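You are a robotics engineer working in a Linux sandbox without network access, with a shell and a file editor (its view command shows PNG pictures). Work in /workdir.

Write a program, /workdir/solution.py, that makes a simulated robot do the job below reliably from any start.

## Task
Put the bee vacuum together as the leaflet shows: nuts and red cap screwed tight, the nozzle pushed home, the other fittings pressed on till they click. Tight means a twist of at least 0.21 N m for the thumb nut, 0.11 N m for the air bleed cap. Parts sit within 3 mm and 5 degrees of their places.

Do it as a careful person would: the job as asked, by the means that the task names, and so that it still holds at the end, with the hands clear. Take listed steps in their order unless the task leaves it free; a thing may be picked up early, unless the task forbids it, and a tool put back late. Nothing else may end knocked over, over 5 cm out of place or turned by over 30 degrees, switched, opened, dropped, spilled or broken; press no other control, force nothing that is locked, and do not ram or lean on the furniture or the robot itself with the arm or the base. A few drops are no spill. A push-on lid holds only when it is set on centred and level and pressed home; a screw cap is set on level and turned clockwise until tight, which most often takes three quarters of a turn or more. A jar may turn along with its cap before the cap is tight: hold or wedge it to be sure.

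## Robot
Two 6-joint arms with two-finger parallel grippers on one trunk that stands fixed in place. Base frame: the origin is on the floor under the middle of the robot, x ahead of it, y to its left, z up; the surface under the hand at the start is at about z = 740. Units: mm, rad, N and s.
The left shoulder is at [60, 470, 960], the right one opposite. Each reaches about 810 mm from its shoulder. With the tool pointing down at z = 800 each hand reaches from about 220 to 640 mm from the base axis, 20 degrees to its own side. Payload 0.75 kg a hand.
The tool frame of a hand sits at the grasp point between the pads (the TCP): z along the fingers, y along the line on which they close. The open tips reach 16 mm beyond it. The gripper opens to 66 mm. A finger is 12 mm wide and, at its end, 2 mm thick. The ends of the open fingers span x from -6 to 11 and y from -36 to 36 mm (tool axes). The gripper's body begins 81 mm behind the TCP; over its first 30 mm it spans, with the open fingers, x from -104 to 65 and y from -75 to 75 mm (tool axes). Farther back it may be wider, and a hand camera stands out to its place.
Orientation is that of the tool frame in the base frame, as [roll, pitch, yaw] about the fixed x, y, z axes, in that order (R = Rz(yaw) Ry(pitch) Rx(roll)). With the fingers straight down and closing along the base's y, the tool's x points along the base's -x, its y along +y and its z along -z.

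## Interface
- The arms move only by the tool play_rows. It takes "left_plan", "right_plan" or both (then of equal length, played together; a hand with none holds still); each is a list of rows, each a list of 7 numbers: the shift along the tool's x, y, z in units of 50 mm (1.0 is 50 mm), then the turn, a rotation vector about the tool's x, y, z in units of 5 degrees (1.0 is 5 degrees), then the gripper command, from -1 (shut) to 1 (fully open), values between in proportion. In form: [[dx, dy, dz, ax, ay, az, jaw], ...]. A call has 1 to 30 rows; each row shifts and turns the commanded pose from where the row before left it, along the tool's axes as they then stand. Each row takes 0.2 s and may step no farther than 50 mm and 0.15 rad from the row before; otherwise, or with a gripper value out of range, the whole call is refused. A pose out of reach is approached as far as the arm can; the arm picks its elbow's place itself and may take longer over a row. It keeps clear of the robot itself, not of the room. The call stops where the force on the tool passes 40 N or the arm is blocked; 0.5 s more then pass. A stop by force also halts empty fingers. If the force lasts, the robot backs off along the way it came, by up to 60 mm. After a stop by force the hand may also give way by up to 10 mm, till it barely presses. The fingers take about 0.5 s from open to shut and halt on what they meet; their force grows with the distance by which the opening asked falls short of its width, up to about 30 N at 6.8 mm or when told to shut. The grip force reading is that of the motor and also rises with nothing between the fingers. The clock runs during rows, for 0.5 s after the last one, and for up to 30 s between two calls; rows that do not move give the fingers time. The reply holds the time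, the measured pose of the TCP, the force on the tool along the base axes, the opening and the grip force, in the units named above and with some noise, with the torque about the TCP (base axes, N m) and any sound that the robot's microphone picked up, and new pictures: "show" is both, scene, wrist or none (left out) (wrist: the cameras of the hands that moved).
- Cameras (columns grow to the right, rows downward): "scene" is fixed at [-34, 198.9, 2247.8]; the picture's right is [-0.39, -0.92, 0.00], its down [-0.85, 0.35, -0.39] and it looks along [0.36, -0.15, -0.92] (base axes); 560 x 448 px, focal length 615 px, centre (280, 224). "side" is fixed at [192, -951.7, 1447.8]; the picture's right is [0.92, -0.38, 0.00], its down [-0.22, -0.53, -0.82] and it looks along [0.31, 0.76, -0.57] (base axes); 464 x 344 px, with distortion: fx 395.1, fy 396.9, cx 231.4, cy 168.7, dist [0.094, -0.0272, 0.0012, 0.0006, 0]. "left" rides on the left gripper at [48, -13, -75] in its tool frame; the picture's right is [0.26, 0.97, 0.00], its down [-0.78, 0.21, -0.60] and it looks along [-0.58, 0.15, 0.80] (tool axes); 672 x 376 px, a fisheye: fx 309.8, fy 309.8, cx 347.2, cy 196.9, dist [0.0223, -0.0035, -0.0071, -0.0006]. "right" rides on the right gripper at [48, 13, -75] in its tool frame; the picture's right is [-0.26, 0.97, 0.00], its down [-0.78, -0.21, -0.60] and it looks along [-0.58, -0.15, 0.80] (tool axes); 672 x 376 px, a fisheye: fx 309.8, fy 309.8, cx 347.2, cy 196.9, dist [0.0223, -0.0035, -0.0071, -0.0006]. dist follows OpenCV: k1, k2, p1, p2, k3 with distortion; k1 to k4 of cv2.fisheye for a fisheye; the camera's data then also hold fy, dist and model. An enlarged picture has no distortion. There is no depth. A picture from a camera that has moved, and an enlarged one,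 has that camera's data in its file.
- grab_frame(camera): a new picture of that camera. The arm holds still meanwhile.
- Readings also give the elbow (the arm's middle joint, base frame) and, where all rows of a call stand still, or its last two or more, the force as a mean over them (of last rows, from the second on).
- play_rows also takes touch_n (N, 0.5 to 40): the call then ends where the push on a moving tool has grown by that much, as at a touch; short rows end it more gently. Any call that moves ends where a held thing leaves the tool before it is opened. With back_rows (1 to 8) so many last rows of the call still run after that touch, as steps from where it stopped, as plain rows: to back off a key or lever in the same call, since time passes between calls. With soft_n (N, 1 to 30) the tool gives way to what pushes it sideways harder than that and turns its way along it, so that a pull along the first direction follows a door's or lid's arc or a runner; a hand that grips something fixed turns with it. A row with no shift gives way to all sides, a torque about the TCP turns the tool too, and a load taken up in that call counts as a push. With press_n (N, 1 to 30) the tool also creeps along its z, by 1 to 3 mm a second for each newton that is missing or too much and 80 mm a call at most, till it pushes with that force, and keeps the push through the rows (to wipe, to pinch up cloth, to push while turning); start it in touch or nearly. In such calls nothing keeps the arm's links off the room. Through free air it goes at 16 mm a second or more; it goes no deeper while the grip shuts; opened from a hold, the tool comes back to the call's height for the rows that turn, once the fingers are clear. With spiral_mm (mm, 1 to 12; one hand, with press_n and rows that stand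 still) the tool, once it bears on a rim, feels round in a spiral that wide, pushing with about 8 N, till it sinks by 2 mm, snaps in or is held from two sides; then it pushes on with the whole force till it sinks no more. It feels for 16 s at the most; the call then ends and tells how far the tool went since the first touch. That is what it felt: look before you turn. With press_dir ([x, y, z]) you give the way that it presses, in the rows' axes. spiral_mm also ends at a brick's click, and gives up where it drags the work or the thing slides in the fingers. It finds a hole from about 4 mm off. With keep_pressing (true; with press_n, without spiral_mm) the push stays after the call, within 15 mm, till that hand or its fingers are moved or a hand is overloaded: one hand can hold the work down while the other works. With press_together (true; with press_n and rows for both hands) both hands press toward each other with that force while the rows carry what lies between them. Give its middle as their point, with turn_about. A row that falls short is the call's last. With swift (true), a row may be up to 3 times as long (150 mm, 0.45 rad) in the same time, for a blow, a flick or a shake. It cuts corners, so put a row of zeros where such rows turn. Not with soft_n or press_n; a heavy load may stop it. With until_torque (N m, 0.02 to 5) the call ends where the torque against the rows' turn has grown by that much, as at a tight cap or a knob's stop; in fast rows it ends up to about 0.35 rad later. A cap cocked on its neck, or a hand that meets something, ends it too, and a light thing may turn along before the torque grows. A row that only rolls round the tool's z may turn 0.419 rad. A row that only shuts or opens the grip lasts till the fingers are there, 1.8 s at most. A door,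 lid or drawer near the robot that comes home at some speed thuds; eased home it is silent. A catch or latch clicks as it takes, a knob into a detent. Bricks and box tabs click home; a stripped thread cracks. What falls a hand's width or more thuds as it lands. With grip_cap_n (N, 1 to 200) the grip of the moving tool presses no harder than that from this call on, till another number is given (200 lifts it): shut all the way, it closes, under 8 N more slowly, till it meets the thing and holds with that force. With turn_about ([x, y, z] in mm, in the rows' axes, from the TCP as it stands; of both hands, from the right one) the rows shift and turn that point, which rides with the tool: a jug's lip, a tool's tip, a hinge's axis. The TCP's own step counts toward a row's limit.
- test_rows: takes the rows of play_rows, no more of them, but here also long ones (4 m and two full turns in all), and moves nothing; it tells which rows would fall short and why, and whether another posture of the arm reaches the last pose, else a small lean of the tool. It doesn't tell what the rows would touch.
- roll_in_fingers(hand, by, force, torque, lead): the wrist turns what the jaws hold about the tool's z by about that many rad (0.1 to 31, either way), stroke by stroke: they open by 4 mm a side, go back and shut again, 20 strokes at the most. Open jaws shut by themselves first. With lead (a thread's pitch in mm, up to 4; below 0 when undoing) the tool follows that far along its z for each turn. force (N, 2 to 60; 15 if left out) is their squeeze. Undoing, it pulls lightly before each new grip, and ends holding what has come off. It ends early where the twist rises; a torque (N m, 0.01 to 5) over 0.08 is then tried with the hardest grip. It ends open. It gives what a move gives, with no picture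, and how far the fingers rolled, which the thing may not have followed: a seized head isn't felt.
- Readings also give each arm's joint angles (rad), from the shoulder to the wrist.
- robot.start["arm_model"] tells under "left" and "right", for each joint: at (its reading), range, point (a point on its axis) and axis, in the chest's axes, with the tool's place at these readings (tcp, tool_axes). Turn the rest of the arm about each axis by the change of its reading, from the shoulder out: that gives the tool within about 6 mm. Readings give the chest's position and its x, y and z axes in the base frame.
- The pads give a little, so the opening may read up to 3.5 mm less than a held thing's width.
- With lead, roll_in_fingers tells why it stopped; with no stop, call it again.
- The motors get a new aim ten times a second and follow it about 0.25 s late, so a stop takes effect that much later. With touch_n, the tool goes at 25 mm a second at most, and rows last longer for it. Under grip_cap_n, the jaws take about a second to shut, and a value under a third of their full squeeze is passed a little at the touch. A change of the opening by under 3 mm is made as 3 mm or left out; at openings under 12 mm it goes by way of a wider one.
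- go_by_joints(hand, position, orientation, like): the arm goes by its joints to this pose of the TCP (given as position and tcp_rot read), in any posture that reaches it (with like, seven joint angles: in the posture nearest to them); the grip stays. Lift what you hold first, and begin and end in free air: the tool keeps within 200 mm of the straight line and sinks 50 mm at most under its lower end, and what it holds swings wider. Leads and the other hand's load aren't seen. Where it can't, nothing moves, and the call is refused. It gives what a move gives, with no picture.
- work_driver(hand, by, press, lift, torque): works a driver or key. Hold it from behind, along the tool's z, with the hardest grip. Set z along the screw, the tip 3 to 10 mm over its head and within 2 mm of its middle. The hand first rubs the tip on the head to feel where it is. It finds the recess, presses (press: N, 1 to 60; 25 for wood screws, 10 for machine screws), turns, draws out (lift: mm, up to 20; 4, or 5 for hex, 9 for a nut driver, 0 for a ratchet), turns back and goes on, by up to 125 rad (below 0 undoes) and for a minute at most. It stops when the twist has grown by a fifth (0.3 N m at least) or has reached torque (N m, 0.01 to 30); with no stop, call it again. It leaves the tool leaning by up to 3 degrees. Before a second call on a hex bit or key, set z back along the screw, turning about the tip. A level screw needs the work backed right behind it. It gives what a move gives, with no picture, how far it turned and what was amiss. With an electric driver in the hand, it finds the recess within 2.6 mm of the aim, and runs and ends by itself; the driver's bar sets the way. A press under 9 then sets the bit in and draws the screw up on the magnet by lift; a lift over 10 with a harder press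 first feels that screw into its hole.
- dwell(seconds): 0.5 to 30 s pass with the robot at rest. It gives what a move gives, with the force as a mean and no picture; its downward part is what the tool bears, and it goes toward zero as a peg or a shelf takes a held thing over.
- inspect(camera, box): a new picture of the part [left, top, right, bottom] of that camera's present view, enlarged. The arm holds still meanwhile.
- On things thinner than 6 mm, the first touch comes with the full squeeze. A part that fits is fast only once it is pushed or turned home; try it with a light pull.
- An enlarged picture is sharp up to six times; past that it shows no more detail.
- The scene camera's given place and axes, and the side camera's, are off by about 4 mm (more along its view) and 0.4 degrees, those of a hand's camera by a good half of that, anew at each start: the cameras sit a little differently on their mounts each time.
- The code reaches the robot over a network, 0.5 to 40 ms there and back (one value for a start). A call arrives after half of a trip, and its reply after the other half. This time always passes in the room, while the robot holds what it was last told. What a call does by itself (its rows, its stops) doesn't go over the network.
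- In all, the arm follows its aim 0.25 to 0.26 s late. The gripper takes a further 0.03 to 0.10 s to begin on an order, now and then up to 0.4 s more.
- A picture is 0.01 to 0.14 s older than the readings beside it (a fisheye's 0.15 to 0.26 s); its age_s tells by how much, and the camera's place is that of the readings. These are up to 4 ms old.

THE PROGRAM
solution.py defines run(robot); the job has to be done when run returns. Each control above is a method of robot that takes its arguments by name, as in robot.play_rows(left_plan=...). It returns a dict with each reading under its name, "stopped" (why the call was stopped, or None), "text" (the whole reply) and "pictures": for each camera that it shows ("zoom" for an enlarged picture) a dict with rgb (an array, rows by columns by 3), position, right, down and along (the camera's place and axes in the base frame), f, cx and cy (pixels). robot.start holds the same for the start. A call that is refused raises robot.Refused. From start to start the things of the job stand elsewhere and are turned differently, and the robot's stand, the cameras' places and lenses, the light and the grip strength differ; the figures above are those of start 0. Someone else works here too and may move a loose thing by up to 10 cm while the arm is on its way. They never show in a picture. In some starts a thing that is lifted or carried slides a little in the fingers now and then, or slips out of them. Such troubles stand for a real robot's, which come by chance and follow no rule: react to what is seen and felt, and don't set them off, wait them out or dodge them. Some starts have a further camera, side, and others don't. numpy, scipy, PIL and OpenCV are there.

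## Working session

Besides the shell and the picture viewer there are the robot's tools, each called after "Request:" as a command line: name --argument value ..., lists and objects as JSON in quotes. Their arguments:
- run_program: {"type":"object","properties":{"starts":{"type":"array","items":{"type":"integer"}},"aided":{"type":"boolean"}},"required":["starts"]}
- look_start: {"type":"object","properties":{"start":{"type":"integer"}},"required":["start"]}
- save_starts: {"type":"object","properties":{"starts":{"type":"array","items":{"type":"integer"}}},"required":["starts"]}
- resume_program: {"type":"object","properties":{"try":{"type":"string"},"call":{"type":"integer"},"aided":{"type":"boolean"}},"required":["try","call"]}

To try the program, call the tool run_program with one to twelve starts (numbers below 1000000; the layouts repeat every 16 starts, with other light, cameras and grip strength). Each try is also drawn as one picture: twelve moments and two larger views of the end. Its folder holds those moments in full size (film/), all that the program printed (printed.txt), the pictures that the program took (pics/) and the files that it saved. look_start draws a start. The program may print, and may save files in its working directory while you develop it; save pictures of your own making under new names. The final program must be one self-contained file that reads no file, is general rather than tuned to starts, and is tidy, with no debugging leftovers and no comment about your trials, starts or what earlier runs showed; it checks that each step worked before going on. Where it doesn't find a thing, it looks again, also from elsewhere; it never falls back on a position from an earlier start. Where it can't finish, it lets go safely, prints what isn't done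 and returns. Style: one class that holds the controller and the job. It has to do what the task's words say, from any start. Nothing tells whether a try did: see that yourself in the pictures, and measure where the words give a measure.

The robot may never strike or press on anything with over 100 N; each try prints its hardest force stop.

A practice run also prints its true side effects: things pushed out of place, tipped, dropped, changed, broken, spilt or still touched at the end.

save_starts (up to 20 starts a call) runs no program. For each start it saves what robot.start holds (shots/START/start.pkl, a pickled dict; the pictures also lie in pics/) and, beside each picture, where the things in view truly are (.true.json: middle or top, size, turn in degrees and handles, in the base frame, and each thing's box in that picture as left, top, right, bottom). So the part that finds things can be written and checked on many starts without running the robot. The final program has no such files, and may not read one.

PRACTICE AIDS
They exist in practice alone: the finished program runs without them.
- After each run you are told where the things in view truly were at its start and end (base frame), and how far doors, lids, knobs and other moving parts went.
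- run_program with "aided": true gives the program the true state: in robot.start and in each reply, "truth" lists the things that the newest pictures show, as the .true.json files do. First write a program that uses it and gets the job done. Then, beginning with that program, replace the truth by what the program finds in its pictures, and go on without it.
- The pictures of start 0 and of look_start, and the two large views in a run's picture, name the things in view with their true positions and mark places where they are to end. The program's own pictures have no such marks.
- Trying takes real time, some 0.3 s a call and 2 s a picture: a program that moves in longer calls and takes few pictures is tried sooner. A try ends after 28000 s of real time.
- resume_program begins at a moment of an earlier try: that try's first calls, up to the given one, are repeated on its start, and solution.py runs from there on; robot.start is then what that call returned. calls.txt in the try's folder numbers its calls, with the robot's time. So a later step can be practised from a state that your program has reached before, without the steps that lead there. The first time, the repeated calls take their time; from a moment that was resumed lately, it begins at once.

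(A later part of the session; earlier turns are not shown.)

```bash
cd /workdir && cat src/i_job.py
```

```text
    # ------------------------------------------------------------ surveying the table

    def scene_view(self):
        """The scene camera's picture, put together from enlarged parts, with both arms out of the way."""
        for hand in HANDS:
            self.park(hand)
        whole = self.call('grab_frame', camera='scene')['pictures']['scene']
        size = np.array(whole['rgb'].shape[1::-1])
        tile = size // 3 + 2
        corners = [(size - tile) * (column, row) // 2 for row in range(3) for column in range(3)]
        tiles = [self.call('inspect', camera='scene', box=np.r_[corner, corner + tile].tolist()) for corner in corners]
        picture = stitch(whole, [reply['pictures']['zoom'] for reply in tiles], 3)
        return make_view(picture, pose(None, self.scene_shift) @ camera_pose(picture))

    def hand_views(self):
        """Pictures of the table from high above it, taken by one hand after the other."""
        for hand in HANDS:
            for x, y, heading in ((300, 640, 0), (300, 400, 0), (300, 150, 0), (400, 150, -1.3), (400, 330, 1.3)):
                self.arms[hand].opening = 66
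                self.travel(hand, pose(down(heading * SIDE[hand], -0.1), (x, y * SIDE[hand], 1030)))
                yield self.hand_picture(hand, [150, 0, 545, 375])
            self.park(hand)

    def find_things(self, view):
        """Looks all over the table for the things that are sought: the large ones first, then among what they leave."""
        tones = tones_of(view, pixels_over(view, MID_TABLE if self.table is None else self.table, TABLE))
        if self.table is None:
            self.table = table_extent(view, tones)
        for by_colour in (True, False):
            for thing in [thing for thing in self.parts if thing.sought and (by_colour or thing.kind not in FIXTURES)]:
                others = [other for other in self.things if not other.sought and not other.lost]
                colour = coloured(tones, COLOURS[thing.kind]) if by_colour else unlike_wood(tones)
                colour = colour * pixels_beside(view, [other for other in others if not (other.built and thing.built)])
                found = spot(view, colour, thing.kind, [thing.seat] if thing.built else rests(thing.kind), self.table,
                             [(SHAPES[other.kind], other.T) for other in others], 0.55 if by_colour else 0.7)
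                if found:
                    self.move_thing(thing, found.T)
                    thing.sought = thing.lost = False

    def survey(self):
        """Finds the loose parts and the can anew; where one is lost, the hands look for it too."""
        for thing in self.parts:
            if thing.kind in FIXTURES:
                thing.sought = thing.T is None and thing.kind in COLOURS
            else:
                thing.sought = not thing.built or thing is self.deck()
        self.find_things(self.scene_view())
        for thing in self.parts:
            thing.sought &= thing.lost and thing.kind not in FIXTURES
        views = self.hand_views()
        while missing := [thing.kind for thing in self.parts if thing.sought]:
            view = next(views, None)
            if view is None:
                raise RuntimeError(f"the {' and the '.join(missing)} cannot be found")
            self.find_things(view)
        board = self.thing('board')
        if board.T is None:
            board.T = upright(self.thing('nozzle').T @ inv(CRADLE), TABLE)

    # ------------------------------------------------------------ the steps of the leaflet

    def put_on(self, kind):
        """Sets a part in its seat and, if it is one that clicks, presses it home."""
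        thing, spec = self.thing(kind), PARTS[kind]
        if not thing.built:
            hand, seat = self.fetch(thing, self.thing('cage').seat @ at(z=94) if kind == 'cage top' else spec.seat)
            base, clicks = self.deck(), self.clicks
            self.carry_to(hand, base, seat, spec.lift, spec.hover)
            if spec.lift > spec.entry + 30:
                place = self.line_up(hand, base, seat, spec.lift - 22)
                self.glide(hand, place @ at(z=spec.entry + 8) @ self.arms[hand].grasp, 12)
            self.insert(hand, base, seat, spec.entry, spec.force)
            thing.fast = self.clicks > clicks
            self.let_go(hand, 60)
            found = self.measure(hand, thing, base)
            off = None if found is None else gap(seat, found)
            if not thing.fast and (off is None or norm(off[:2]) > 3 or abs(off[2]) > (6 if spec.thumb else 2.5)
                                   or norm(off[3:5]) > (8 if spec.thumb else 4) * DEG):
                raise RuntimeError(f'the {kind} does not sit in its seat')
            if found is not None and kind in ('cage', 'elbow'):  # these have play
                seat = seat @ (at(*off[:2]) if kind == 'cage' else at(yaw=off[5]))
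            self.build_in(thing, seat)
        if spec.thumb and not thing.fast:
            self.thumb(thing)

    def thumb(self, thing):
        """Presses a part home with the fingertips."""
        spec, obstacles, tips = PARTS[thing.kind], self.obstacles(thing), at(3.5, 0, 16)
        point, opening = spec.thumb
        headings = (90, 270) if thing.kind == 'elbow' else range(0, 360, 30)
        options = [(hand, pose(down(heading * DEG, tilt * DEG), point) @ inv(tips), tilt)
                   for hand in HANDS for heading in headings for tilt in STEEP]
        hand, grasp, _ = max(options, key=lambda o: self.merit(o[0], thing.T @ o[1], opening, obstacles, 30) - 0.2 * o[2])
        self.take_turn(hand)
        self.arms[hand].opening = 66
        self.travel(hand, raised(thing.T @ grasp, 45))
        self.expect(hand, self.deck(), 10)
        self.look_at(hand, thing, 6)
        self.grip(hand, opening)
        for force in (spec.force, spec.force + 5):
            self.glide(hand, raised(thing.T @ grasp, 10), 10)
            self.settle(hand, raised(thing.T @ grasp, 10), 1.0, 2.0)
            clicks = self.clicks
            self.press(hand, thing.T @ grasp, force)
            if self.clicks > clicks:
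                break
        self.glide(hand, raised(thing.T @ grasp, 45), 14)
        self.grip(hand, 66)
        found = self.measure(hand, thing, self.deck())
        if self.clicks == clicks and (found is None or norm(found[:3, 3] - thing.seat[:3, 3]) > 2):
            raise RuntimeError(f'the {thing.kind} does not click home')
        thing.fast = True

    def start_nut(self, lug):
        """Runs a nut down its stud, but not yet tight, which would tip the plate."""
        seat = lug @ PLATE_TOP
        nuts = [thing for thing in self.things if thing.kind == 'nut']
        nut = next((nut for nut in nuts if nut.built and norm(nut.seat[:3, 3] - seat[:3, 3]) < 10), None)
        if nut:
            hand = self.reach_over(nut)
        else:
            nut = min((nut for nut in nuts if not nut.built), key=lambda nut: norm(nut.T[:3, 3] - shoulder('left')))
            hand, seat = self.fetch(nut, seat)
            self.start_thread(hand, seat)
            for _ in range(4):
                self.stroke(hand, nut)
        self.leave_thread(hand)

    def screw_tight(self, thing):
        hand = self.reach_over(thing)
        self.tighten(hand, thing)
        self.leave_thread(hand)
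        found = self.measure(hand, thing, self.thing('plate'))
        if found is not None and norm(found[:3, 3] - thing.seat[:3, 3]) > 3:
            raise RuntimeError(f'the {thing.kind} is tight before it is down')

    def leave_thread(self, hand):
        self.glide(hand, raised(self.tool(hand), 45))
        self.look_at(hand, self.thing('plate'), 12)

    def start_cap(self):
        cap = self.thing('cap')
        if not cap.built:
            hand, seat = self.fetch(cap, PARTS['cap'].seat)
            self.start_thread(hand, seat)
            self.leave_thread(hand)

    def slide(self, hand, place):
        """Slides the held nozzle along the tube, so gently that the elbow stays on. Returns how far it is short of home."""
        arm, way, entry = self.arms[hand], -place[:3, 2], PARTS['nozzle'].entry
        aside, push, stalls, felt = np.zeros(3), 0.0, 0, []
        depth = aim = (arm.held.T[:3, 3] - place[:3, 3]) @ way
        for _ in range(90):
            free = depth < -entry - 1
            aim = aim + 2 if free else max(aim, min(aim + 1, depth + 1.5))
            self.follow(hand, [joints(hand, pose(None, aside + aim * way) @ place @ arm.grasp)] * 3, push * way)
            miss = place[:3, 3] - arm.held.T[:3, 3]
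            before, depth = depth, -miss @ way
            felt.append(-self.force(hand) @ way)
            self.trace(hand, place @ arm.grasp, depth, push, felt[-1])
            stalls = stalls + 1 if depth - before < 0.35 and aim - depth > (4 if free else 1.2) else 0
            near = depth > -2
            if self.popped or depth > 1.2 or (near and push and (stalls > 1 or felt[-1] > np.median(felt[-8:]) + 2)):
                break
            if stalls > 1 and (free or push > 3.2):
                break
            if free:
                aside += np.clip(0.5 * (miss + depth * way), -0.6, 0.6)
            elif stalls and not (near and push):
                push += 0.5
        self.follow(hand, [joints(hand, pose(None, aside + depth * way) @ place @ arm.grasp)] * 3)
        return -depth

    def push_nozzle_on(self):
        nozzle, elbow, spec = self.thing('nozzle'), self.thing('elbow'), PARTS['nozzle']
        seat = elbow.seat @ NOZZLE_SEAT
        if not elbow.fast:
            self.thumb(elbow)
        self.popped = False
        if not nozzle.built:
            hand, seat = self.fetch(nozzle, seat)
            self.carry_to(hand, elbow, seat, spec.lift)
            for aside in FEELING_ROUND:
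                place = self.line_up(hand, elbow, seat @ at(*aside), spec.entry + 14)
                if self.slide(hand, place) < spec.entry - 8:
                    break
                self.glide(hand, place @ at(z=spec.entry + 14) @ self.arms[hand].grasp, 4)
                if self.popped:
                    elbow.fast = False
                    raise RuntimeError('the elbow has come loose')
            else:
                raise RuntimeError('the nozzle does not go on the tube')
        elif not nozzle.fast:
            plan = self.plan(nozzle, nozzle.T, spec.tilts)
            if not plan:
                raise RuntimeError('no hand reaches the nozzle')
            hand, nozzle.T = plan.hand, plan.start
            self.lay_hold(hand, nozzle, plan.grasp)
            self.look_at(hand, elbow, 5)
            place = elbow.seen @ NOZZLE_SEAT
            self.slide(hand, place @ at(yaw=yaw_of(inv(place) @ nozzle.T)))
        else:
            return
        self.build_in(nozzle, inv(self.thing('can').T) @ nozzle.T)
        self.let_go(hand, 60)
        elbow.fast = not self.popped
        found = self.measure(hand, nozzle, elbow)
        if found is not None:
            nozzle.seat = found
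        nozzle.fast = elbow.fast and gap(seat, nozzle.seat)[2] < 1.8
        if not nozzle.fast:
            raise RuntimeError('the nozzle is not home' if elbow.fast else 'the elbow has come loose')

    def steps(self):
        nuts = [thing for thing in self.parts if thing.kind == 'nut']
        return [('finding the parts', self.survey), ('calibrating the arms', self.calibrate),
                *[(kind, partial(self.put_on, kind)) for kind in ('cage', 'cage top', 'ring')],
                ('placing the can', self.bring_can), ('plate', partial(self.put_on, 'plate')),
                *[(f'nut {k + 1}', partial(self.start_nut, lug)) for k, lug in enumerate(LUGS)],
                *[(f'tightening nut {k + 1}', partial(self.screw_tight, nut)) for k, nut in enumerate(nuts)],
                *[(f'checking nut {k + 1}', partial(self.screw_tight, nut)) for k, nut in enumerate(nuts)],
                ('cap', self.start_cap), ('tightening the cap', partial(self.screw_tight, self.thing('cap'))),
                *[(kind, partial(self.put_on, kind)) for kind in ('filter', 'motor', 'battery', 'muffler', 'elbow')],
                ('nozzle', self.push_nozzle_on)]

    # ------------------------------------------------------------ when something goes wrong

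    def free_hand(self, hand):
        """Puts back what the hand holds, or opens it, and draws it away."""
        arm = self.arms[hand]
        thing = arm.held
        if thing and not thing.built and self.width(hand) > width_for(thing.kind, arm.grasp) - 6:
            on_can = thing.T[2, 3] > TABLE + 60 and norm(thing.T[:2, 3] - self.thing('can').T[:2, 3]) < 130
            self.glide(hand, pose(None, 40 * (thing.T[:3, 2] if on_can else np.array([0, 0, 1]))) @ self.tool(hand), 10)
            self.set_down(hand, arm.source)
        elif thing or self.tool(hand)[2, 3] < 1000:
            if thing:
                thing.lost = not thing.built
            self.let_go(hand, 60)

    def clear_hands(self):
        for hand in HANDS:
            for _ in range(3):
                with suppress(RuntimeError, self.robot.Refused):
                    self.free_hand(hand)
                    break

    def attempt(self, step):
        """Does a step; after trouble it frees the hands, looks at the table anew and tries again."""
        for failures in range(TRIES):
            try:
                if failures:
                    self.clear_hands()
                    self.survey()
                return step()
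            except (RuntimeError, self.robot.Refused) as trouble:
                if failures == TRIES - 1:
                    raise
                print(f'Trying again, since {trouble}.')

    def assemble(self):
        left = self.steps()
        for hand in HANDS:
            self.anchor(hand)
        try:
            while left:
                self.attempt(left[0][1])
                left.pop(0)
        except (RuntimeError, self.robot.Refused) as trouble:
            print(f"Giving up, since {trouble}. Not done: {', '.join(name for name, _ in left)}.")
            self.clear_hands()
        else:
            print('The bee vacuum is put together.')
        for hand in HANDS:
            with suppress(RuntimeError, self.robot.Refused):
                self.park(hand)


def run(robot):
    BeeVacuumJob(robot).assemble()
```

```bash
cd /workdir && cat src/f_control.py
```

```text
class BeeVacuumJob:
    """The controller of both arms and the steps of the leaflet."""

    def __init__(self, robot):
        self.robot = robot
        self.reading = robot.start
        self.parts = [Record(kind=kind, T=None, seat=ORIGIN, built=kind == 'can', fast=False, lost=True, sought=False)
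                      for kind in (*COLOURS, 'nut', 'nut', 'board')]
        self.table = None
        self.clicks = 0
        self.popped = False
        self.scene_shift = np.zeros(3)
        self.arms = {}
        for hand in HANDS:
            mount = inv(self.read(hand)) @ camera_pose(robot.start['pictures'][hand])
            self.arms[hand] = Record(offset=np.zeros(6), bias=np.zeros(6), lag=np.zeros(6), aim=self.read(hand),
                                     goal=joints(hand, self.read(hand)), opening=66.0, held=None, grasp=None,
                                     source=None, mount=mount)

    @property
    def things(self):
        """The parts and fixtures that have been found."""
        return [thing for thing in self.parts if thing.T is not None]

    def thing(self, kind):
        return next(thing for thing in self.parts if thing.kind == kind)

    # ------------------------------------------------------------ moving

    def call(self, control, **arguments):
        """Calls one of the robot's controls and notes what was heard meanwhile."""
        reply = getattr(self.robot, control)(**arguments)
        for sound in re.findall(r'\b(snap|click|pop)\b', reply['text']):
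            self.clicks, self.popped = self.clicks + (sound != 'pop'), sound == 'pop'
        return reply

    def read(self, hand):
        rotation = Rotation.from_euler('xyz', self.reading[hand + '_tcp_rot']).as_matrix()
        return pose(rotation, self.reading[hand + '_position'])

    def angles(self, hand):
        return joints(hand, self.read(hand)) + self.arms[hand].offset

    def tool(self, hand):
        return forward(hand, self.angles(hand))

    def force(self, hand):
        return np.array(self.reading.get(hand + '_mean force', self.reading[hand + '_ft_force']), float)

    def width(self, hand):
        return self.reading[hand + '_width']

    def anchor(self, hand):
        """Makes the robot aim so that the arm stays as it is. Rows go on from that aim, so it has to be known exactly."""
        arm, before = self.arms[hand], self.reading
        arm.goal, arm.lag = joints(hand, self.read(hand)), np.zeros(6)
        arm.aim = forward(hand, np.clip(arm.goal + play(hand, arm.goal)[0] + arm.bias, JOINT_LOW, JOINT_HIGH))
        try:
            reply = self.call('go_by_joints', hand=hand, position=arm.aim[:3, 3].tolist(), like=list(before[hand + '_joint angles']),
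                              orientation=Rotation.from_matrix(arm.aim[:3, :3]).as_euler('xyz').tolist())
            self.reading = {**reply, 'stopped': before.get('stopped'), 'text': before.get('text', '')}
        except self.robot.Refused:
            arm.aim = self.read(hand)

    def follow(self, hand, path, push=None):
        """Runs through true joint angles, a row each, aiming ahead by the joints' sag and play and by what a push takes."""
        arm, aims = self.arms[hand], []
        for q in path:
            goal = np.clip(q - arm.offset, JOINT_LOW, JOINT_HIGH)
            middle, half = play(hand, goal)
            extra = np.zeros(6) if push is None else GIVE * (levers(hand, q) @ push)
            arm.lag = np.clip(arm.lag + (6 * (goal - arm.goal) + 2 * extra) / half, -1, 1)
            arm.goal = goal
            aims.append(np.clip(goal + middle + half * arm.lag + arm.bias + extra, JOINT_LOW, JOINT_HIGH))
        while aims:
            aims = in_rows(hand, joints(hand, arm.aim), aims)
            rows = []
            for q in aims[:30]:
                way, arm.aim = gap(arm.aim, forward(hand, q)), forward(hand, q)
                rows.append([*(way[:3] / 50), *(way[3:] / (5 * DEG)), arm.opening / 33 - 1])
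            self.play_rows(hand, rows)
            if self.reading['stopped']:
                raise RuntimeError(f"the {hand} arm was stopped: {self.reading['stopped']}")
            short = re.search(r'out of reach.*?row (\d+)', self.reading['text'])
            aims = aims[int(short[1]) if short else 30:]
            if short:
                goal = arm.goal
                self.anchor(hand)
                arm.goal = goal

    def play_rows(self, hand, rows, **options):
        arm = self.arms[hand]
        self.reading = self.call('play_rows', **{hand + '_plan': np.array(rows, float).tolist()}, **options)
        if self.reading['stopped']:
            self.anchor(hand)
        if arm.held:
            arm.held.T = self.tool(hand) @ inv(arm.grasp)

    def goal(self, hand):
        return forward(hand, self.arms[hand].goal + self.arms[hand].offset)

    def straight(self, hand, A, B, pace):
        way = gap(A, B)
        return [joints(hand, between(A, B, share)) for share in eased(max(norm(way[:3]), 250 * norm(way[3:])), pace)]

    def glide(self, hand, T, pace=25):
        """Moves the tool along a straight line, by pace mm a row."""
        path = self.straight(hand, self.goal(hand), T, pace)
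        self.follow(hand, path + path[-1:] * 3)

    def settle(self, hand, T, within=0.6, along=1.2, point=(3, 0, 10), axes=np.eye(3)):
        """Corrects the aim in free air until a point of the tool is where pose T has it; returns what is left.

        The limits hold across and along the last of the axes. The wrist joints stick and slip,
        so the last millimetres are left to the waist, the elbow and the shoulder."""
        arm = self.arms[hand]
        wanted = joints(hand, T) - arm.offset
        for attempt in range(11):
            q, tool = self.angles(hand), self.tool(hand)
            miss, askew = (apply(T, point) - apply(tool, point)) @ axes, norm(gap(tool, T)[3:])
            slack = 1 + 0.08 * attempt
            if attempt == 10 or (norm(miss[:2]) < within * slack and abs(miss[2]) < along * slack and askew < 1.2 * DEG):
                break
            change = joints(hand, T) - q
            if norm(miss) < 4 and askew < 0.9 * DEG:
                used = [0, 1, 2] if abs(miss[2]) > 0.8 * along else [0, 2]
                weights = np.array([1, 1, 0.15])
                change = np.zeros(6)
                change[used] = np.linalg.lstsq((levers(hand, q)[used] @ axes * weights).T, miss * weights, rcond=None)[0]
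                change[abs(change) < 0.04 * DEG] = 0
            if attempt > 1 and np.any(abs(arm.goal + change - wanted) > MOST_CORRECTION):
                arm.bias = np.zeros(6)
                self.anchor(hand)
                raise RuntimeError(f'the {hand} hand is held up by something')
            self.follow(hand, [arm.goal + arm.offset + change])
        arm.bias, arm.goal = np.clip(arm.bias + arm.goal - wanted, -2.5 * DEG, 2.5 * DEG), wanted
        return norm(miss[:2])

    def press(self, hand, T, force, direction=(0, 0, -1), entry=100.0, keep=False):
        """Goes along a line towards pose T and on until it pushes with this force, or a click is heard.

        It stays gentle until it is nearer to T than entry. Returns how far it is short of T."""
        direction, push, aside = np.array(direction, float), 0.0, np.zeros(3)
        rest, clicks = -self.force(hand) @ direction, self.clicks
        depth = (apply(self.tool(hand), PINCH[:3, 3]) - apply(T, PINCH[:3, 3])) @ direction
        for _ in range(40):
            lead = 2.0 if push else max(2.0, -0.3 * depth)
            try:
                self.follow(hand, [joints(hand, pose(None, aside + direction * (depth + lead)) @ T)] * 2, direction * push)
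            except RuntimeError:
                if 'force' not in self.reading['stopped']:
                    raise
                return (apply(T, PINCH[:3, 3]) - apply(self.tool(hand), PINCH[:3, 3])) @ direction
            miss = apply(T, PINCH[:3, 3]) - apply(self.tool(hand), PINCH[:3, 3])
            before, depth = depth, -miss @ direction
            felt = -self.force(hand) @ direction - rest
            self.trace(hand, T, depth, push, felt)
            limit = force if -depth < entry - 2.5 else min(force, GENTLE)
            if depth > 7 or self.clicks > clicks or (depth - before < 0.7 and (felt > limit or push > 1.5 * limit)):
                break
            if depth - before < 0.7:
                push += np.clip(0.8 * (limit - felt), 2, 8)
            elif not push:
                aside += 0.6 * (miss + depth * direction)
        if not keep:
            self.follow(hand, [joints(hand, pose(None, aside + direction * depth) @ T)] * 2)
        return -depth

    def haul(self, hand, path):
        """Drags a load along a path, pulling harder where the arm stays behind, and slackens at the end."""
        ahead = np.zeros(6)
        pieces = [path[first:first + 6] for first in range(0, len(path), 6)] + [path[-1:]] * 4
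        for piece in pieces:
            self.follow(hand, [q + ahead for q in piece + piece[-1:]])
            behind = piece[-1] - self.angles(hand)
            ahead = np.clip(ahead + 0.8 * behind * (1, 0.5, 1, 0.5, 0.5, 1), -7 * DEG, 7 * DEG)
            way = gap(self.tool(hand), forward(hand, path[-1]))
            if norm(way[:3]) < 4 and norm(way[3:]) < 2 * DEG:
                break
        self.follow(hand, [self.angles(hand)] * 3)

    def roll(self, hand, angle, pace=0.4, **options):
        """Turns the wrist's last joint alone, by pace rad a row. Tells whether it was stopped."""
        arm, count = self.arms[hand], int(abs(angle) / pace) + 1
        rows = [[0.0] * 5 + [turn / (5 * DEG), arm.opening / 33 - 1] for turn in [angle / count] * count + [0.0] * 2]
        arm.aim, arm.goal = arm.aim @ at(yaw=angle), arm.goal + (0, 0, 0, 0, 0, angle)
        self.play_rows(hand, rows, **options)
        return bool(self.reading['stopped'])

    def trace(self, *details):
        pass

    def grip(self, hand, opening, **options):
        """Opens or shuts the fingers; the arm keeps its aim."""
        self.arms[hand].opening = opening
        self.play_rows(hand, [[0.0] * 6 + [opening / 33 - 1]] * 3, **options)

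    def obstacles(self, *without):
        held = [arm.held for arm in self.arms.values()]
        return [(SHAPES[thing.kind], thing.T) for thing in self.things
                if not any(thing is other for other in (*held, *without))]

    def path_room(self, hand, path):
        arm, obstacles = self.arms[hand], self.obstacles()
        points = np.r_[HAND_BODY, [p for back in (0, 25, 50) for p in finger_corners(arm.opening, back)]]
        if arm.held:
            points = np.r_[points, apply(inv(arm.grasp), SHAPES[arm.held.kind].points[::3])]
        swept = np.vstack([apply(forward(hand, np.clip(q, JOINT_LOW, JOINT_HIGH)), points) for q in path])
        return min(clearance(swept, obstacles).min(), swept[:, 2].min() - TABLE + 5)

    def travel(self, hand, T):
        """Goes up as far as is needed, across by the joints, and down to T."""
        start, routes = self.goal(hand), []
        for height in np.arange(min(max(start[2, 3], T[2, 3]), 1150), 1160, 20):
            up, down_ = climb(hand, start, height), climb(hand, T, height)[::-1]
            a, b = up[-1], down_[0]
            length = max(1.2 * norm(forward(hand, b)[:3, 3] - forward(hand, a)[:3, 3]), 300 * abs(b - a).max())
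            across = [a + share * (b - a) for share in np.linspace(0, 1, 3 + int(length / 20))]
            route = up + [a + share * (b - a) for share in eased(length, 42)] + down_
            routes.append((min(self.path_room(hand, up[3:] + across + down_[:-3]), 22), -height, route))
            if routes[-1][0] == 22:
                break
        path = max(routes, key=lambda route: route[:2])[2]
        self.follow(hand, path + path[-1:] * 3)

    def park(self, hand):
        """Takes the arm out of the other one's way and out of the scene camera's view of the table."""
        T = pose(down(1.2 * SIDE[hand]), (170, 740 * SIDE[hand], 1080))
        if norm(self.tool(hand)[:3, 3] - T[:3, 3]) > 40:
            self.travel(hand, T)

    def take_turn(self, hand):
        """Moves the other arm aside unless it is there already."""
        other = OTHER[hand]
        if self.tool(other)[1, 3] * SIDE[other] < 400:
            self.travel(other, pose(down(), (330, 480 * SIDE[other], 1020)))

    # ------------------------------------------------------------ looking

    def hand_picture(self, hand, box):
        picture = self.call('inspect', camera=hand, box=[int(v) for v in box])['pictures']['zoom']
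        view = make_view(picture, self.tool(hand) @ self.arms[hand].mount)
        view.read, view.tool = joints(hand, self.read(hand)), self.tool(hand)
        view.fingers = (finger_model(self.width(hand)), view.tool)
        return view

    def look(self, hand, points, margin=10):
        """An enlarged picture from the hand of the region that holds these points."""
        lens = self.robot.start['pictures'][hand]
        local = apply(inv(self.tool(hand) @ self.arms[hand].mount), points)
        aside = np.hypot(local[:, 0], local[:, 1]) + 1e-9
        uv = lens['f'] * np.minimum(np.arctan2(aside, local[:, 2]), 0.85)[:, None] * local[:, :2] / aside[:, None]
        uv += (lens['cx'], lens['cy'])
        pad = lens['f'] * margin / np.linalg.norm(local, axis=1).mean()
        middle, half = (uv.max(0) + uv.min(0)) / 2, np.maximum((uv.max(0) - uv.min(0)) / 2 + pad, 50)
        size = np.array(lens['rgb'].shape[1::-1])
        low, high = np.clip(middle - half, (110, 0), size - (170, 60)), np.clip(middle + half, (170, 60), size - (90, 0))
        return self.hand_picture(hand, [*low, *high])

    def blockers(self, view, thing):
        """What may stand between the hand's camera and a thing."""
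        return [(SHAPES[other.kind], other.T) for other in self.things
                if other is not thing and norm(other.T[:3, 3] - thing.T[:3, 3]) < 260] + [view.fingers]

    def find_in(self, view, thing, within, yaw=0.0, doubt=(20, 20, 3, 0.01, 0.01, 0.2), heights=(-4, 0, 4)):
        """Finds a thing within so many mm of where it is thought to be."""
        shape, blockers, T = SHAPES[thing.kind], self.blockers(view, thing), thing.T
        scale = norm(view.camera[:3, 3] - apply(T, (shape.low + shape.high) / 2)) / view.f
        pitch, turn = max(4 * scale, within / 14), 1.5 / norm(shape.high[:2])
        for reach, pitch, lifts, yaws in ((within, pitch, heights, span(yaw, pitch * turn)),
                                          (pitch + 1, pitch / 2.5, span(3, 1.5), span(min(yaw, pitch * turn), pitch * turn / 2))):
            T, _ = search(view, shape, T, around(T, reach, pitch, lifts, yaws), blockers, pitch / scale)
        return best_fit(view, shape, T, doubt, blockers)

    def points_of(self, thing):
        return apply(thing.T, SHAPES[thing.kind].points)

    def look_at(self, hand, thing, within=12, yaw=None, lean=0.008):
        """Looks at a thing that stands still and notes its pose, and as thing.seen how it appeared. Tells whether it was seen."""
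        lying = lean_of(thing.T) > 0.2
        yaw = (0.0 if PARTS[thing.kind].round and not lying else within / 100) if yaw is None else yaw
        lean = 0.1 if thing.kind == 'elbow' and not thing.built else lean
        doubt = (within / 2, within / 2, min(3, within / 2), lean, lean, max(yaw / 2, 0.01))
        thing.seen = thing.T
        view = self.look(hand, self.points_of(thing), within + 4)
        found = self.find_in(view, thing, within, yaw, doubt)
        if found.share < SURE_SHARE:
            wider = self.find_in(view, thing, within + 22, yaw and yaw + 0.25, np.add(doubt, (8, 8, 1, 0, 0, yaw and 0.1)))
            found = wider if wider.share > found.share + 0.05 else found
        if found.share < GOOD_SHARE or found.count < 25:
            return False
        self.move_thing(thing, found.T if lean > 0.05 else pose(self.turned_to(thing.T, found.T)[:3, :3], found.T[:3, 3]))
        thing.seen = found.T
        return True

    def turned_to(self, T, like):
        """Pose T, turned about the vertical so that it comes nearest to the pose like."""
        return pose(rot(z=yaw_of(pose(like[:3, :3] @ T[:3, :3].T))) @ T[:3, :3], T[:3, 3])

    def move_thing(self, thing, T):
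        """Notes a new pose; what is built into the can goes along with it."""
        thing.T = T
        if thing.built and thing.kind in ('can', 'plate'):
            for other in self.things:
                if other.built:
                    other.T = T @ inv(thing.seat) @ other.seat

    def build_in(self, thing, seat):
        thing.built, thing.seat, thing.T = True, seat, self.thing('can').T @ seat

    # ------------------------------------------------------------ calibration

    def find_mount(self, hand):
        """Learns from the open fingertips where the hand's camera truly sits."""
        arm = self.arms[hand]
        view = self.hand_picture(hand, [187, 36, 507, 356])
        shape, moves = view.fingers[0], span(9, 1)
        T, _ = search(view, shape, view.tool, view.tool @ shifts(moves, moves, moves))
        found = fit(view, shape, T, (5, 5, 5, 0.004, 0.004, 0.004), prior=view.tool)
        if found.share < GOOD_SHARE:
            return False
        arm.mount = inv(found.T) @ view.camera
        return True

    def viewpoint(self, hand, thing, turn, tilt, distance):
        """A pose from which the hand sees the whole thing, as near to the wished one as the arm can take."""
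        target = apply(thing.T, (0, 0, SHAPES[thing.kind].high[2] * 0.7))
        azimuth = np.arctan2(*(target - shoulder(hand))[1::-1])
        for attempt in range(8):
            R = down(azimuth + turn * 0.85 ** attempt, tilt + 0.1 * attempt)
            T = pose(R, target - R @ (48 - 0.35 * distance, 0, 0.94 * distance - 75))
            if T[2, 3] > TABLE + 90 and hand_room(hand, T, 66, self.obstacles()) > 35:
                return T
            distance += 12
        return None

    def calibrate(self):
        """Finds each joint's reading error from pictures of the large parts, taken in various postures."""
        marks = [self.thing(kind) for kind in ('can', 'plate', 'ring')]
        first, sightings = [mark.T for mark in marks], []
        for hand in HANDS:
            self.take_turn(hand)
            near = min(marks[1:], key=lambda mark: norm(mark.T[:3, 3] - shoulder(hand)))
            mounted, seen = False, 0
            for mark, turn, tilt in ((near, 0, 0), (near, 1.2, 0.15), (near, -1.2, 0.15), (marks[0], 0, 0.3),
                                     (marks[0], 0.7, 0.5), (marks[0], -0.7, 0.5), (near, 0.3, 0.6)):
                T = self.viewpoint(hand, mark, turn, tilt, 250)
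                if T is None:
                    continue
                self.travel(hand, T)
                mounted = mounted or self.find_mount(hand)
                within = (60, 35, 25)[min(seen, 2)]
                view = self.look(hand, self.points_of(mark), within)
                found = self.find_in(view, mark, within, 0 if mark.kind == 'ring' else 0.1,
                                     (30, 30, 30, 0.15, 0.15, 0.15), span(within / 2, 12))
                found = fit(view, SHAPES[mark.kind], found.T, (30, 30, 30, 0.15, 0.15, 0.15), [view.fingers])
                if mounted and found.share > GOOD_SHARE:
                    seen += 1
                    sightings.append(Record(hand=hand, read=view.read, seen=inv(view.camera) @ found.T,
                                            mark=[m.kind for m in marks].index(mark.kind), information=found.information))
                    self.solve_offsets(marks, first, sightings)
            if seen < 3:
                raise RuntimeError(f"the {hand} hand's camera could not be calibrated")
        self.scene_shift = np.mean([mark.T[:3, 3] - T[:3, 3] for mark, T in zip(marks, first)], axis=0)
        for thing in self.things:
            if not any(thing is mark for mark in marks):
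                thing.T = pose(None, self.scene_shift) @ thing.T
        self.table += self.scene_shift[:2]

    def solve_offsets(self, marks, first, sightings):
        usual = np.tile([2, 0.4, 0.6, 4, 1.5, 3], 2) * DEG
        floor = np.diag(np.array([0.4, 0.4, 0.6, 0.003, 0.003, 0.003]) ** 2)
        weights = [np.linalg.cholesky(np.linalg.inv(np.linalg.inv(s.information + 1e-3 * np.eye(6)) + floor)).T
                   for s in sightings]

        def misfit(x):
            result = [x[:12] / usual, x[12:] / np.tile([10, 10, 0.05], len(marks))]
            for s, weight in zip(sightings, weights):
                offset = x[:12].reshape(2, 6)[HANDS.index(s.hand)]
                dx, dy, yaw = x[12:].reshape(-1, 3)[s.mark]
                seen = forward(s.hand, s.read + offset) @ self.arms[s.hand].mount @ s.seen
                place = at(dx, dy) @ first[s.mark] @ at(yaw=yaw)
                result.append(weight @ gap(seen, self.turned_to(place, seen) if marks[s.mark].kind == 'ring' else place))
            return np.concatenate(result)

        x = least_squares(misfit, np.zeros(12 + 3 * len(marks)), x_scale='jac').x
        solution = least_squares(misfit, x, loss='cauchy', f_scale=2.5, x_scale='jac')
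        for hand, offset in zip(HANDS, solution.x[:12].reshape(2, 6)):
            self.arms[hand].offset = offset
        for mark, T, (dx, dy, yaw) in zip(marks, first, solution.x[12:].reshape(-1, 3)):
            mark.T = at(dx, dy) @ T @ at(yaw=yaw)
        return solution.fun
```

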